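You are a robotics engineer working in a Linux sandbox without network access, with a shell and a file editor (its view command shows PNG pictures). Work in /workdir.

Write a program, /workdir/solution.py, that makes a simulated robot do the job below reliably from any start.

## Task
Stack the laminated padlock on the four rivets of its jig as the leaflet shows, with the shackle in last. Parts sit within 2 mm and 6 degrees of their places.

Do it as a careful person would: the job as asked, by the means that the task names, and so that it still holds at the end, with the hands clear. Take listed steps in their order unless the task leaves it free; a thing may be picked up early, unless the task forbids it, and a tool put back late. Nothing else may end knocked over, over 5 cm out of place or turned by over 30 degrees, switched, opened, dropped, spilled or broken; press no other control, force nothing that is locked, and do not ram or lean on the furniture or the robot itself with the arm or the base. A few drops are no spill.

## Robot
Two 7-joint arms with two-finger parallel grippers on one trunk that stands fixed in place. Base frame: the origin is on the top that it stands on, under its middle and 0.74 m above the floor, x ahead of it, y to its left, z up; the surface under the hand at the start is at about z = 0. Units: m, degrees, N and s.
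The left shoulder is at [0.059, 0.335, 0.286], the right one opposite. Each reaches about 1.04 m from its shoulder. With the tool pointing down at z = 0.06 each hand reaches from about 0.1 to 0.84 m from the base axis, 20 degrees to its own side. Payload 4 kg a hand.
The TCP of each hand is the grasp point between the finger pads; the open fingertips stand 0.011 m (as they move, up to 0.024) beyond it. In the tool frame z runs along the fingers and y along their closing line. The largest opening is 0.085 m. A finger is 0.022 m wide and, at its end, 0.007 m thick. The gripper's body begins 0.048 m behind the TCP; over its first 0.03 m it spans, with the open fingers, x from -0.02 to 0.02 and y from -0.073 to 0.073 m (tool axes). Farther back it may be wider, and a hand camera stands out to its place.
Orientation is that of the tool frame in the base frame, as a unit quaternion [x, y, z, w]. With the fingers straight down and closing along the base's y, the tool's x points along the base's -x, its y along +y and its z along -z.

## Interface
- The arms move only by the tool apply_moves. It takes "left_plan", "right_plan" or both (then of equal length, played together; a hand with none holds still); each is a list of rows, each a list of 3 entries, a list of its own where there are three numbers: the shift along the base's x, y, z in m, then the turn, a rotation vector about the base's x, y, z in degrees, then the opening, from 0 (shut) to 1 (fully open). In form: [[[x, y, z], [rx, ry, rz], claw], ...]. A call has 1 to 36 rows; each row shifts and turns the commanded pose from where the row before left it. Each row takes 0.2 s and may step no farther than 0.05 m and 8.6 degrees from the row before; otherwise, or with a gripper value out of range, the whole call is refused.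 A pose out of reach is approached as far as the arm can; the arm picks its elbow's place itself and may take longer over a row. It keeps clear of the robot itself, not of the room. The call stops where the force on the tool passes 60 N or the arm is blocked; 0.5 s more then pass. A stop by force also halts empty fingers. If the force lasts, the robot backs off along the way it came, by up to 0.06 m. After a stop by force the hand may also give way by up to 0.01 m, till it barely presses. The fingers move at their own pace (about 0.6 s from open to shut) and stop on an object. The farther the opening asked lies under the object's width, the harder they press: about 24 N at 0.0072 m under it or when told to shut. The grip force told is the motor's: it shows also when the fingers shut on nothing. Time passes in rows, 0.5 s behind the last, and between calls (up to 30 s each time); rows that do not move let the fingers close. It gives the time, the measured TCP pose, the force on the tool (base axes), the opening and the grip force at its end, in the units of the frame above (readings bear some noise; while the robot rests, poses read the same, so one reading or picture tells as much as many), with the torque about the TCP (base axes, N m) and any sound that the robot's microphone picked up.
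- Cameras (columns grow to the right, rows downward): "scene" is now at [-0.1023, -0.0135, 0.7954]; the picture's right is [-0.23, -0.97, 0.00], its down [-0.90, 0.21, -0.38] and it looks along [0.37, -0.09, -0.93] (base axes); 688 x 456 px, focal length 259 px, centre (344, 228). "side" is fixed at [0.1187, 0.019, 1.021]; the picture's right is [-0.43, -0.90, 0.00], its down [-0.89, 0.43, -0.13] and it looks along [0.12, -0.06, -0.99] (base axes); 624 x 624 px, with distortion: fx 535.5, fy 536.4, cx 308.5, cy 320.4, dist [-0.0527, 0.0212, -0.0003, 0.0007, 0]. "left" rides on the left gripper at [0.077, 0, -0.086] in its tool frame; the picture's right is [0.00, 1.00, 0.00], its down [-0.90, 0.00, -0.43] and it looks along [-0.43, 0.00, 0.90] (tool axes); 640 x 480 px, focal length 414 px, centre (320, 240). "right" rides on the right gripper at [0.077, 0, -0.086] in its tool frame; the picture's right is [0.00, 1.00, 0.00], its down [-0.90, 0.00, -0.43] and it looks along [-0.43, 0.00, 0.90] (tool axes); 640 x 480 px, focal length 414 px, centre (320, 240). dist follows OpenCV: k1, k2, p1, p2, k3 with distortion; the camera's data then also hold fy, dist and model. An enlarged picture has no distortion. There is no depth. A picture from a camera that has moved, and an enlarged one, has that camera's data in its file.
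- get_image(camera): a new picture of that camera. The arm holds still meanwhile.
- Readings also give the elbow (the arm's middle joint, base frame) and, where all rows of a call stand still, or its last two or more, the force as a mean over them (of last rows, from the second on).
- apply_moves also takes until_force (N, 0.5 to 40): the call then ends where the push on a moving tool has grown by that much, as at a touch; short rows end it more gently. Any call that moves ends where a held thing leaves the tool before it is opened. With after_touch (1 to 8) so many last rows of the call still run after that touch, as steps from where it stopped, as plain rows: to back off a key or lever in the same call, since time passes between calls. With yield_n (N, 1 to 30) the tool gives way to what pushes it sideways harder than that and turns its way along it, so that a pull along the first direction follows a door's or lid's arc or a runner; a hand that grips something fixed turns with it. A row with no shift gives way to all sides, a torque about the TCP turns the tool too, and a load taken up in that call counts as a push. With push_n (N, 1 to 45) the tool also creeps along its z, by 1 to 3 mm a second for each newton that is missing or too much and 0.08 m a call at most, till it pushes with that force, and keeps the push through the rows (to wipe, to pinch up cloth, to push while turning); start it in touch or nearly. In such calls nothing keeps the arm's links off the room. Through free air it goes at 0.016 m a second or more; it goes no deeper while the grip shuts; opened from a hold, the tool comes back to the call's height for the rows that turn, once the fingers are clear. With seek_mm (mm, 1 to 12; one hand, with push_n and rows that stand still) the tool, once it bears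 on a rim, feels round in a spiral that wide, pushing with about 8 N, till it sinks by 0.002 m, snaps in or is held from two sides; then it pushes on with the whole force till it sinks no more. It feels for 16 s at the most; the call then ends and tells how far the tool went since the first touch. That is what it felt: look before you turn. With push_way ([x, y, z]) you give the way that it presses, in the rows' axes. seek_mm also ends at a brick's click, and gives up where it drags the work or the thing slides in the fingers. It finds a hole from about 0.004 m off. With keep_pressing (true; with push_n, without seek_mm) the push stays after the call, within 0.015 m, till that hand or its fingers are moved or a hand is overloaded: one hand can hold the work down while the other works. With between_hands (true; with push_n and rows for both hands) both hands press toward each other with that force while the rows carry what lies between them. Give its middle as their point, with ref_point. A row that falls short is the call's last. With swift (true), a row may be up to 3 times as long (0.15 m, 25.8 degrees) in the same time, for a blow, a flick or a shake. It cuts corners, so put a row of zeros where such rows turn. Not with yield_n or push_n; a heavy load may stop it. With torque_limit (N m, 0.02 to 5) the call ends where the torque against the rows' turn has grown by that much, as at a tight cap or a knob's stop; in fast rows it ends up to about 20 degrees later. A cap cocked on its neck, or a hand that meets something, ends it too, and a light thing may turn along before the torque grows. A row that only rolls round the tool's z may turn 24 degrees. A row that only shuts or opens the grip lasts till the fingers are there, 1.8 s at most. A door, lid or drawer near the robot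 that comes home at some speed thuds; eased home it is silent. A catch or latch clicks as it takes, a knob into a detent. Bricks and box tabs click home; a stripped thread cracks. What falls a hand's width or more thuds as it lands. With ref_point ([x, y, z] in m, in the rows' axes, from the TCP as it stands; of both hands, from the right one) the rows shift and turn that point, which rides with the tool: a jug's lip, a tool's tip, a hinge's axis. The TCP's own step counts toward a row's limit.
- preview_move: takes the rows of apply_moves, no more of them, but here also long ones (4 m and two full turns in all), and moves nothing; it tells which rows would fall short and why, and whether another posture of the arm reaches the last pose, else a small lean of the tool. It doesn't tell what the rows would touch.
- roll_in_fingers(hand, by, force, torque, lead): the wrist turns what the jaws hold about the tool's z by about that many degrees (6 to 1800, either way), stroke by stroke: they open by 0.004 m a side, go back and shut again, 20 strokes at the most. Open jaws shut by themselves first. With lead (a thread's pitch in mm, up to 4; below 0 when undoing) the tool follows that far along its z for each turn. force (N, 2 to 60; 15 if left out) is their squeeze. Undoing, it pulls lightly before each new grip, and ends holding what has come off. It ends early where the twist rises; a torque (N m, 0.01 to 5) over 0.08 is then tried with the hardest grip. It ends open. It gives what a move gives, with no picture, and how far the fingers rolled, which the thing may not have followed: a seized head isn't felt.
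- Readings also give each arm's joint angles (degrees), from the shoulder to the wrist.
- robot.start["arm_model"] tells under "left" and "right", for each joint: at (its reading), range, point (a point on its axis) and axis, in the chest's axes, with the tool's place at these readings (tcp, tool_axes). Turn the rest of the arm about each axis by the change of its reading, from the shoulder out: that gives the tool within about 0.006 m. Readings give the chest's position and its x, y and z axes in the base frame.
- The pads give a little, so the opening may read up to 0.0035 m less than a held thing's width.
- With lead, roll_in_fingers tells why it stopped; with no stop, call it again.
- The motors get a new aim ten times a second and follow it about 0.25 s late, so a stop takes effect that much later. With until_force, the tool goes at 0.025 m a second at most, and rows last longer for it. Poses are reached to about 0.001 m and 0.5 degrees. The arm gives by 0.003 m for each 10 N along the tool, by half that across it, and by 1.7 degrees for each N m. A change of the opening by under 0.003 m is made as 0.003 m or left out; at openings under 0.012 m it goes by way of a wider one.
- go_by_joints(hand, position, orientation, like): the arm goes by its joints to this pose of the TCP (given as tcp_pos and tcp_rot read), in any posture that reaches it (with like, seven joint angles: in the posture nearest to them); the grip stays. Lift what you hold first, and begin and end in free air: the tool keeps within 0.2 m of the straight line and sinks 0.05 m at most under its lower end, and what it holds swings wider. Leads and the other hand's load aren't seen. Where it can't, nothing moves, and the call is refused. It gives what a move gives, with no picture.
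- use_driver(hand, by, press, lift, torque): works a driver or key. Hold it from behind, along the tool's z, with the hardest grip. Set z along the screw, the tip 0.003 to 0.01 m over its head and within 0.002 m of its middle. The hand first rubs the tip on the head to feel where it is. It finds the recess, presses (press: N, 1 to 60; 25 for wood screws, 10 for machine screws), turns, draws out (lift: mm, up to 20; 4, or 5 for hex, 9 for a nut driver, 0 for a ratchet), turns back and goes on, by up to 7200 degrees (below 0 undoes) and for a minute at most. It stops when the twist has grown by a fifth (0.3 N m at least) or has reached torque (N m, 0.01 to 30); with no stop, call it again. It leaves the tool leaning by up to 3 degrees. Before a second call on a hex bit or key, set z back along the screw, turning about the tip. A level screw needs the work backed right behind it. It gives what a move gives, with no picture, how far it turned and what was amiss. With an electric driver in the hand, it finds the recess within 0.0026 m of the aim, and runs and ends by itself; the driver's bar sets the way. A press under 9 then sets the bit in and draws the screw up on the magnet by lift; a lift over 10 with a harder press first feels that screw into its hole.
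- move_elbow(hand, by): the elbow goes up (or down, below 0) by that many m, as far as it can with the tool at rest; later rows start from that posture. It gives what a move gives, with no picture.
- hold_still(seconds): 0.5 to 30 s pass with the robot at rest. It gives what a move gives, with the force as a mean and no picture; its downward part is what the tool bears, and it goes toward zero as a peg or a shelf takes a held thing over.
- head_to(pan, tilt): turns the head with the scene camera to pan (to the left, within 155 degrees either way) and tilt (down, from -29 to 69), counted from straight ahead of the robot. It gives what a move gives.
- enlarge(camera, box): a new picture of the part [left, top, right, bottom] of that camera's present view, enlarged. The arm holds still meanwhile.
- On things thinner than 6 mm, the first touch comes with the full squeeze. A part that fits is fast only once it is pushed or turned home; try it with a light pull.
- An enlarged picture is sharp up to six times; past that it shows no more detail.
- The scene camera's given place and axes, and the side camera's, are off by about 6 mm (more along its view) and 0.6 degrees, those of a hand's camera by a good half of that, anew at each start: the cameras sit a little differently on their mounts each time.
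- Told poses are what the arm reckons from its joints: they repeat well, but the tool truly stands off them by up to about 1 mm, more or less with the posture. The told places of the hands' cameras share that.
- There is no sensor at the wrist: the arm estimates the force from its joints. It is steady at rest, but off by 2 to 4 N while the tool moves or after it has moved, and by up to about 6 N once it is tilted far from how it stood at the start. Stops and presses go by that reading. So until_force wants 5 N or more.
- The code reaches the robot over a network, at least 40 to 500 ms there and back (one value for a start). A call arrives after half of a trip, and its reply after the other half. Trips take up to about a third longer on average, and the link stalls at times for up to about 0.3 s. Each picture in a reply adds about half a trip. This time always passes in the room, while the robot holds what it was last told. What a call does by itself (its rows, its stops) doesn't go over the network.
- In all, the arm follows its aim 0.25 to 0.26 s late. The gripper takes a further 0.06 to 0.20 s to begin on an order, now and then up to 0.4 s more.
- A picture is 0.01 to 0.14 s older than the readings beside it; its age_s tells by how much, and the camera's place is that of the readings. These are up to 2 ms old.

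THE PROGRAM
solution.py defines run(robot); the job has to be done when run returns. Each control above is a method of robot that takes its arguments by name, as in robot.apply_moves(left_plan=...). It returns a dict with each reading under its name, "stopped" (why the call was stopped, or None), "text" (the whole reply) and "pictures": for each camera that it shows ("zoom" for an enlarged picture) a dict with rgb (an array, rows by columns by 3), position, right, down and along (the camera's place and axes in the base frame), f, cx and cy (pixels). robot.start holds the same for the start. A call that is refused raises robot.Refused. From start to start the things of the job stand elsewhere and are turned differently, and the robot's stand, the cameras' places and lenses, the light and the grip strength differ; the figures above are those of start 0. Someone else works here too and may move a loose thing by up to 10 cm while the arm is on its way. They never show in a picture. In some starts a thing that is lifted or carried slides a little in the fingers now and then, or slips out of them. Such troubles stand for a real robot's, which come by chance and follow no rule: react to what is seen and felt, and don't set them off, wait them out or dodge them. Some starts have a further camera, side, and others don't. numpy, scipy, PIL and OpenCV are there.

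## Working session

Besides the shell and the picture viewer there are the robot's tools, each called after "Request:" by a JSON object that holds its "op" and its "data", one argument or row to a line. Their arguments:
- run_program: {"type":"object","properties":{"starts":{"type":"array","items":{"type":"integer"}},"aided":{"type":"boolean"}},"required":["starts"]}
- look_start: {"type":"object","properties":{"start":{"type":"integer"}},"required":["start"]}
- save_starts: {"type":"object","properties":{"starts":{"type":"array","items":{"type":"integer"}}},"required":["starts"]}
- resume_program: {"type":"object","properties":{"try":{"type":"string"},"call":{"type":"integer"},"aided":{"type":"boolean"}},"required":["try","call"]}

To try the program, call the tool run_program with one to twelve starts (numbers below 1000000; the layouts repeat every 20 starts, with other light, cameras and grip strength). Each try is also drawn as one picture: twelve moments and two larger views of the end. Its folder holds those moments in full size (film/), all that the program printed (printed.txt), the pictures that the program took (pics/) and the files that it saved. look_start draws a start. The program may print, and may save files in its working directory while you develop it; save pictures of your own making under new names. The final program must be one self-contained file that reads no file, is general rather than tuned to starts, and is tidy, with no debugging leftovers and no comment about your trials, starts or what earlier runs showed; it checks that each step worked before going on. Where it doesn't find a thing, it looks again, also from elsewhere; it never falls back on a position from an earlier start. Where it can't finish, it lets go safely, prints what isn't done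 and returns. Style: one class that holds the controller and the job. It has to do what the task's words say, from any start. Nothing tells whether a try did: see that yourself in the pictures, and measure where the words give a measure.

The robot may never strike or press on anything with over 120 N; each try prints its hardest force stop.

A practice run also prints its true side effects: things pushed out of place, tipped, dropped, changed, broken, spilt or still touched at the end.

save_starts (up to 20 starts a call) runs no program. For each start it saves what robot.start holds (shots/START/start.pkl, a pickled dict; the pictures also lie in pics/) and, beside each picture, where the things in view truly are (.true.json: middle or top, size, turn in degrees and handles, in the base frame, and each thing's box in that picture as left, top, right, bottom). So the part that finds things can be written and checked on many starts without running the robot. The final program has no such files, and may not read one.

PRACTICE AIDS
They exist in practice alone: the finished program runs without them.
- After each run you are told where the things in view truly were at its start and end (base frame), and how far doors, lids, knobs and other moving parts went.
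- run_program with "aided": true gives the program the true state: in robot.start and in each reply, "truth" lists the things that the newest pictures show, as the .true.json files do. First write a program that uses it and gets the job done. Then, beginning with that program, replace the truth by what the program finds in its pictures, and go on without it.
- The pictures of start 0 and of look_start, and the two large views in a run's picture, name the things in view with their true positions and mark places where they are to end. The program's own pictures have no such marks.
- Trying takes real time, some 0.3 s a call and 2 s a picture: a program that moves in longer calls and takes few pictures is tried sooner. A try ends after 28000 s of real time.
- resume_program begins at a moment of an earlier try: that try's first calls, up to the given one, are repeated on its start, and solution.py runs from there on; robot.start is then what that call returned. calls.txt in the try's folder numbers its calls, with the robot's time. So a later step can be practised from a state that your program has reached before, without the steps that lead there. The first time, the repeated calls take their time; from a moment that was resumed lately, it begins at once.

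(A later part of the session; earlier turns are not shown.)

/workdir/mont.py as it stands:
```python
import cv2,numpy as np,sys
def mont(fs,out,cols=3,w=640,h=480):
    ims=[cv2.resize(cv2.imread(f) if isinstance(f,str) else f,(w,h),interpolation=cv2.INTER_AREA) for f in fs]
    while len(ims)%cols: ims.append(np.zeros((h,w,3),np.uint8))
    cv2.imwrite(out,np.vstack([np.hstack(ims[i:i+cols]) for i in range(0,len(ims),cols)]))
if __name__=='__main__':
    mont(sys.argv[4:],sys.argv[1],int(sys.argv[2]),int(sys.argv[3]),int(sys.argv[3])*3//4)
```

View /tmp/m.png

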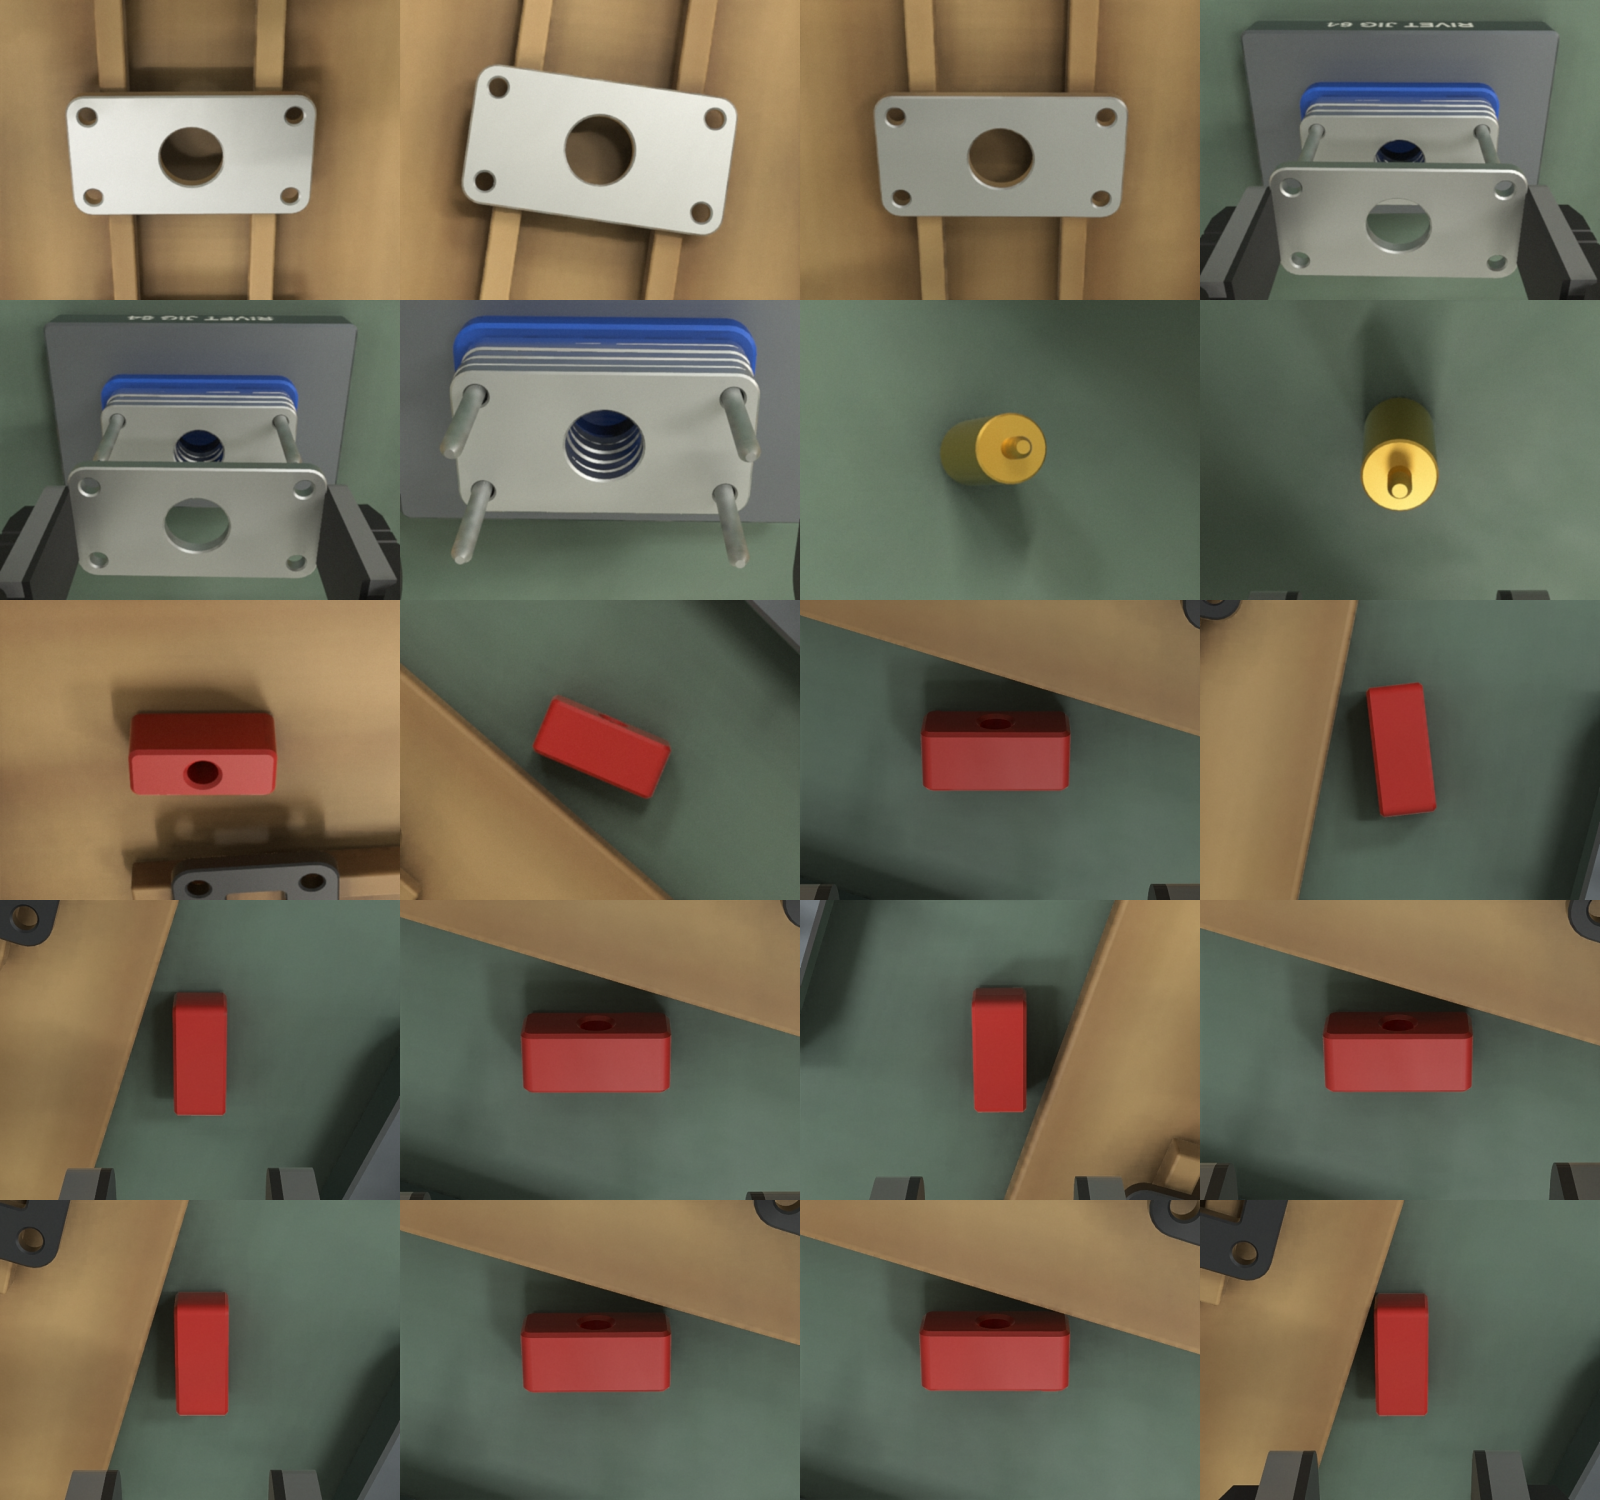

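View /tmp/m2.png

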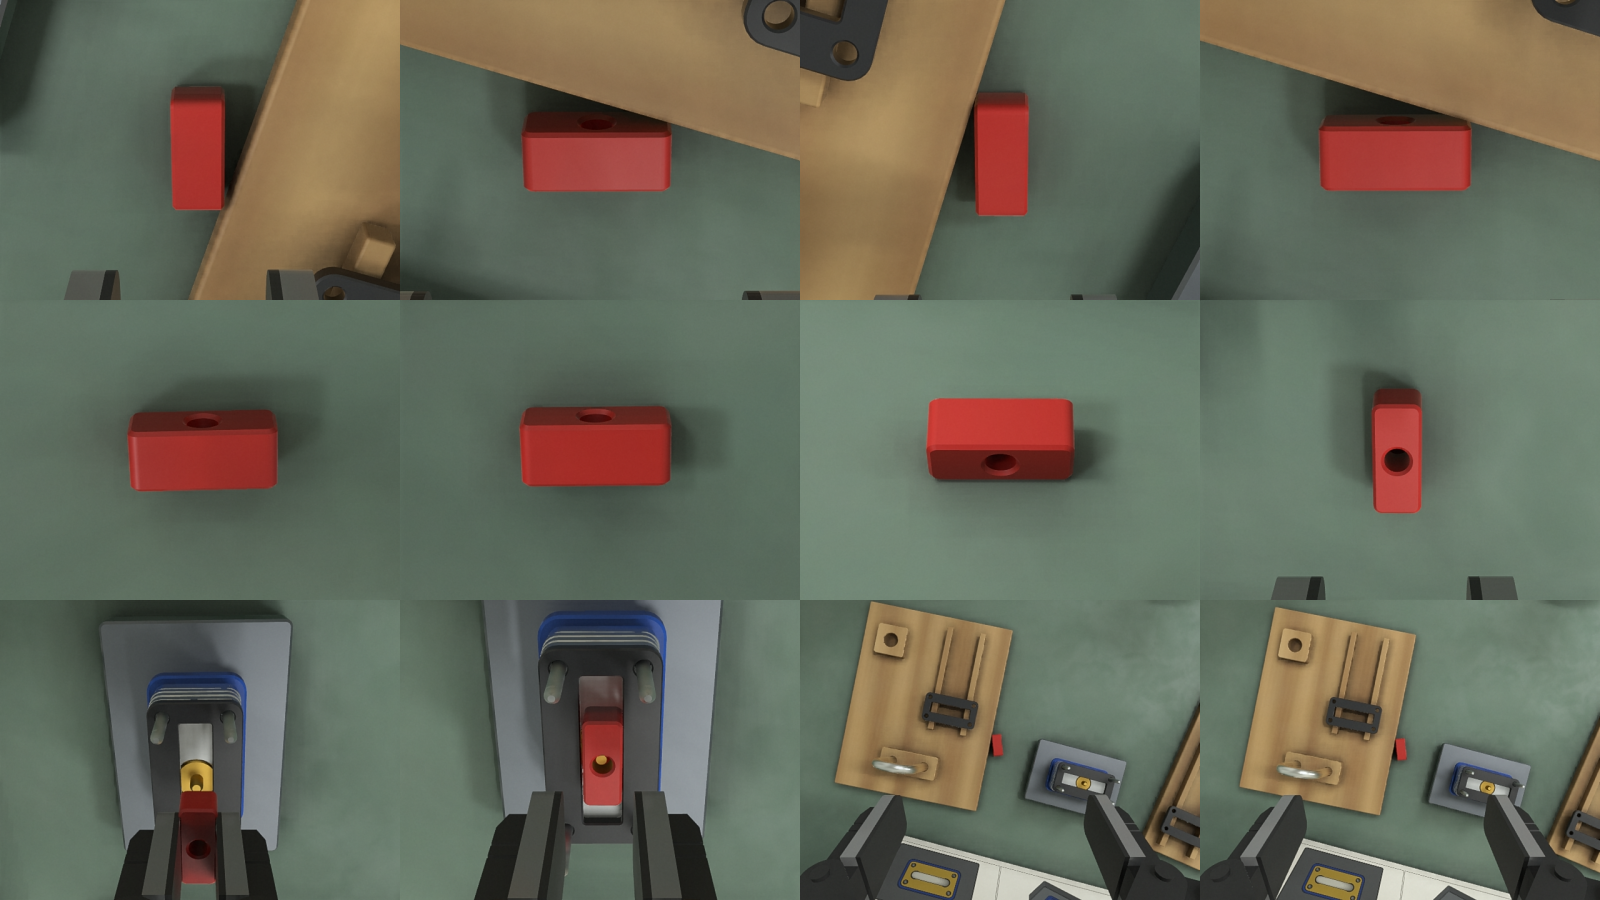

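```bash
cd /workdir; for s in 518 519; do echo == $s; ls runs/049_start$s/pics | grep png | tr '\n' ' '; echo; done
```

```text
== 518
000_left.png 000_right.png 000_scene.png 000_side.png 007_left.png 008_zoom.png 009_zoom.png 010_zoom.png 011_zoom.png 012_zoom.png 014_zoom.png 015_zoom.png 016_zoom.png 017_zoom.png 018_zoom.png 020_zoom.png 021_zoom.png 022_zoom.png 023_zoom.png 026_left.png 027_zoom.png 029_zoom.png 030_zoom.png 031_zoom.png 032_zoom.png 033_zoom.png 034_zoom.png 038_right.png 039_zoom.png 040_zoom.png 041_zoom.png 042_zoom.png 043_zoom.png 046_right.png 053_zoom.png 061_zoom.png 063_zoom.png 068_zoom.png 073_zoom.png 078_zoom.png 083_zoom.png 088_zoom.png 092_zoom.png 097_zoom.png 100_zoom.png 107_zoom.png 112_zoom.png 116_zoom.png 123_zoom.png 128_zoom.png 132_zoom.png 137_zoom.png 141_zoom.png 147_zoom.png 152_zoom.png 156_zoom.png 161_zoom.png 165_zoom.png 171_zoom.png 176_zoom.png 182_zoom.png 187_zoom.png 192_zoom.png 196_zoom.png 202_zoom.png 206_zoom.png 211_zoom.png 216_zoom.png 221_zoom.png 226_zoom.png 232_zoom.png 236_zoom.png 243_zoom.png 247_zoom.png 253_zoom.png 258_zoom.png 263_zoom.png 269_zoom.png 273_zoom.png 275_zoom.png 279_zoom.png 284_zoom.png 289_zoom.png 293_zoom.png 297_zoom.png 303_zoom.png 307_zoom.png 311_zoom.png 317_zoom.png 321_zoom.png 
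== 519
000_left.png 000_right.png 000_scene.png 000_side.png 007_left.png 008_zoom.png 009_zoom.png 010_zoom.png 011_zoom.png 013_zoom.png 014_zoom.png 015_zoom.png 016_zoom.png 017_zoom.png 018_zoom.png 020_zoom.png 023_left.png 024_zoom.png 025_zoom.png 026_zoom.png 027_zoom.png 032_right.png 033_zoom.png 034_zoom.png 035_zoom.png 036_zoom.png 039_right.png 046_zoom.png 053_zoom.png 058_zoom.png 065_zoom.png 071_zoom.png 076_zoom.png 081_zoom.png 088_zoom.png 093_zoom.png 097_zoom.png 106_right.png 107_zoom.png 113_zoom.png 119_zoom.png 123_zoom.png 128_zoom.png 134_zoom.png 139_zoom.png 143_zoom.png 149_zoom.png 153_zoom.png 158_zoom.png 164_zoom.png 204_zoom.png 216_zoom.png 227_zoom.png 241_zoom.png 246_zoom.png 251_zoom.png 256_zoom.png 263_left.png 264_zoom.png 269_zoom.png 274_zoom.png 279_zoom.png 283_zoom.png 288_zoom.png 293_zoom.png 297_zoom.png 303_zoom.png 308_zoom.png 312_zoom.png 318_zoom.png 324_zoom.png 326_zoom.png 330_zoom.png 334_zoom.png 340_zoom.png 344_zoom.png 348_zoom.png 353_zoom.png 358_zoom.png 362_zoom.png 367_zoom.png 371_zoom.png 
```

```bash
cd /workdir/runs/049_start518/pics && python3 ../../../mont.py /tmp/m.png 5 320 053_zoom.png 061_zoom.png 063_zoom.png 068_zoom.png 073_zoom.png 078_zoom.png 083_zoom.png 088_zoom.png 092_zoom.png 097_zoom.png 116_zoom.png 123_zoom.png 128_zoom.png 132_zoom.png 137_zoom.png 141_zoom.png 147_zoom.png 152_zoom.png 156_zoom.png 161_zoom.png; cd ../../049_start519/pics;  python3 ../../../mont.py /tmp/m2.png 5 320 097_zoom.png 107_zoom.png 113_zoom.png 119_zoom.png 123_zoom.png 164_zoom.png 204_zoom.png 216_zoom.png 227_zoom.png 241_zoom.png 246_zoom.png 251_zoom.png 256_zoom.png 264_zoom.png 269_zoom.png 274_zoom.png 279_zoom.png 303_zoom.png 308_zoom.png 312_zoom.png
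```

```text
(no output)
```

View /tmp/m.png

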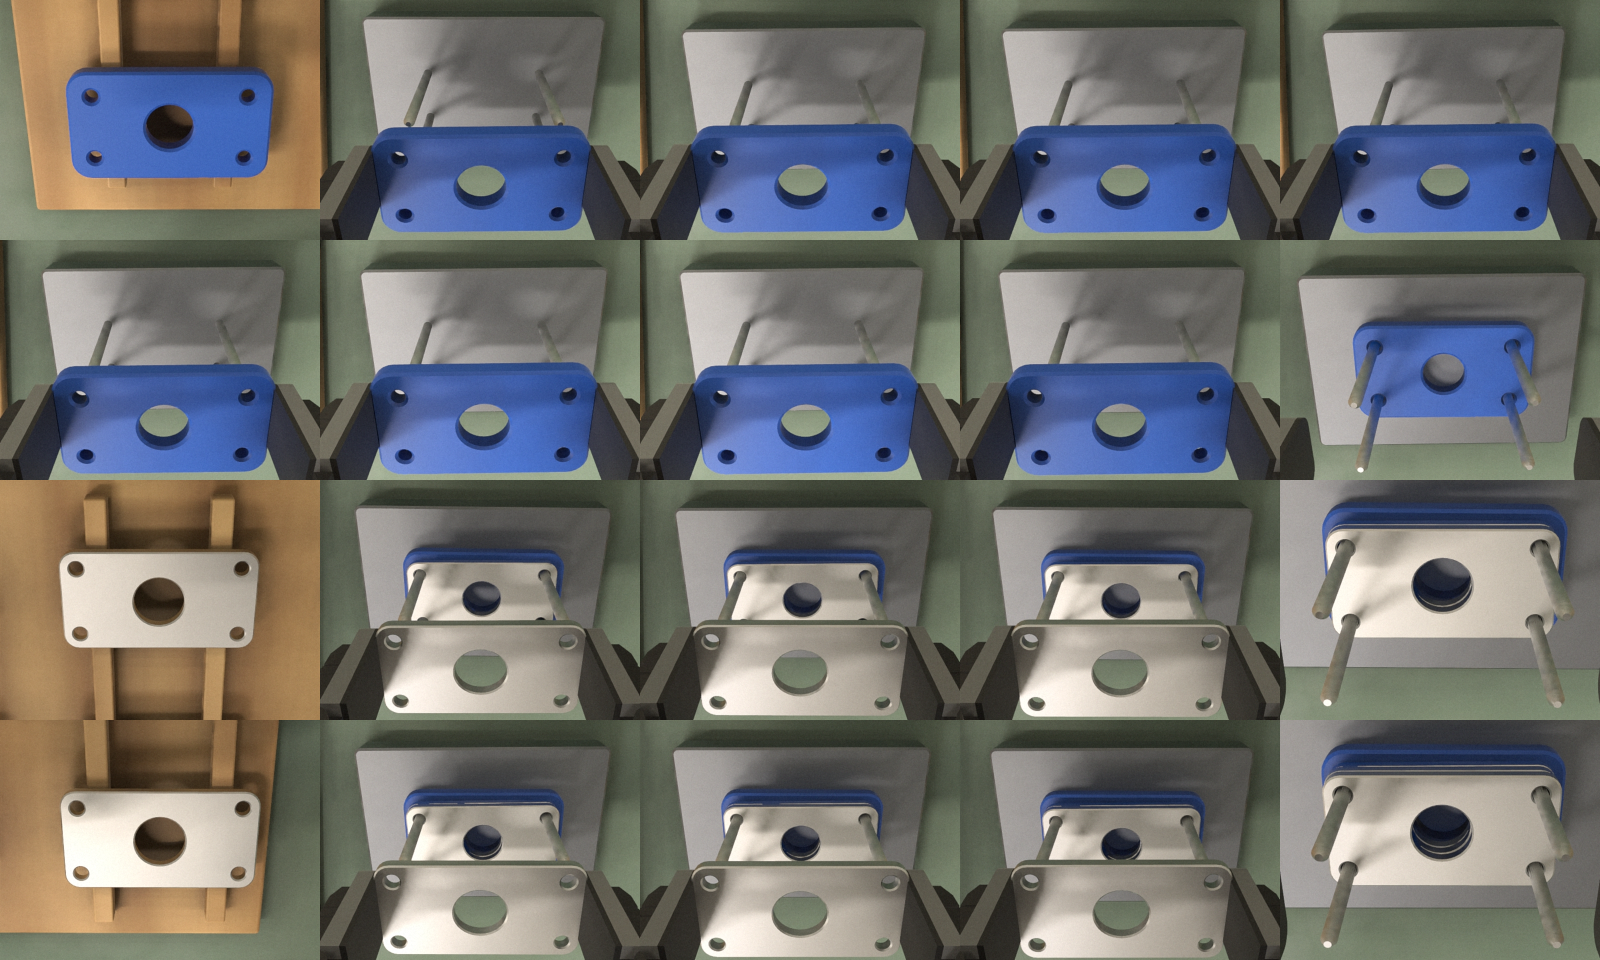

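View /tmp/m2.png

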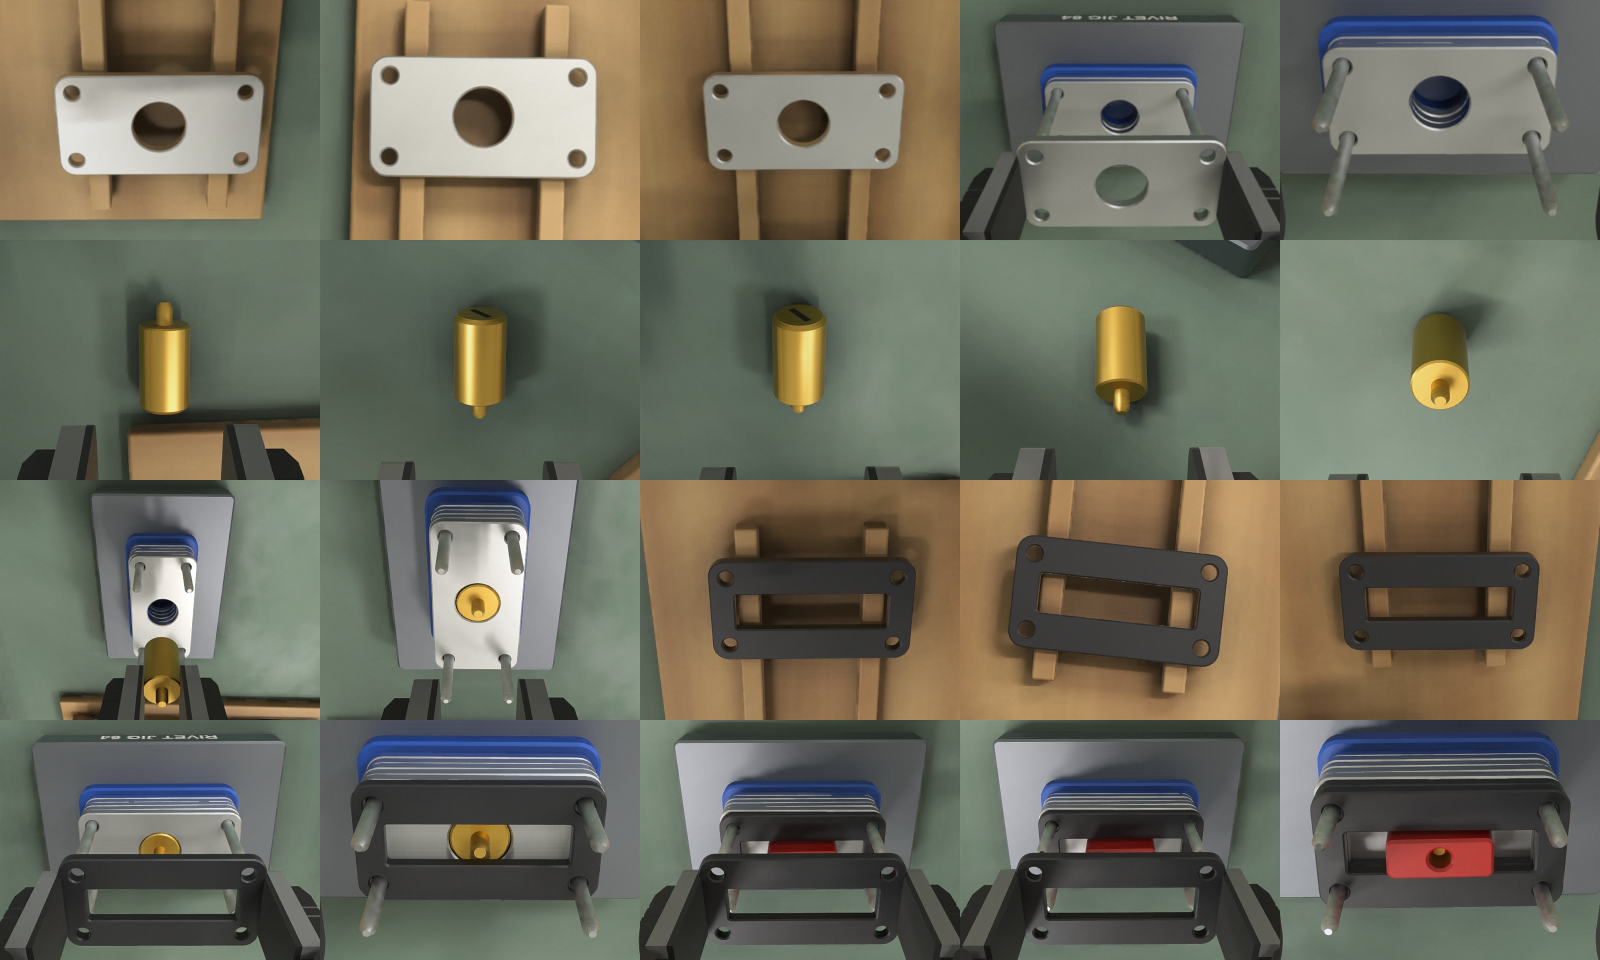

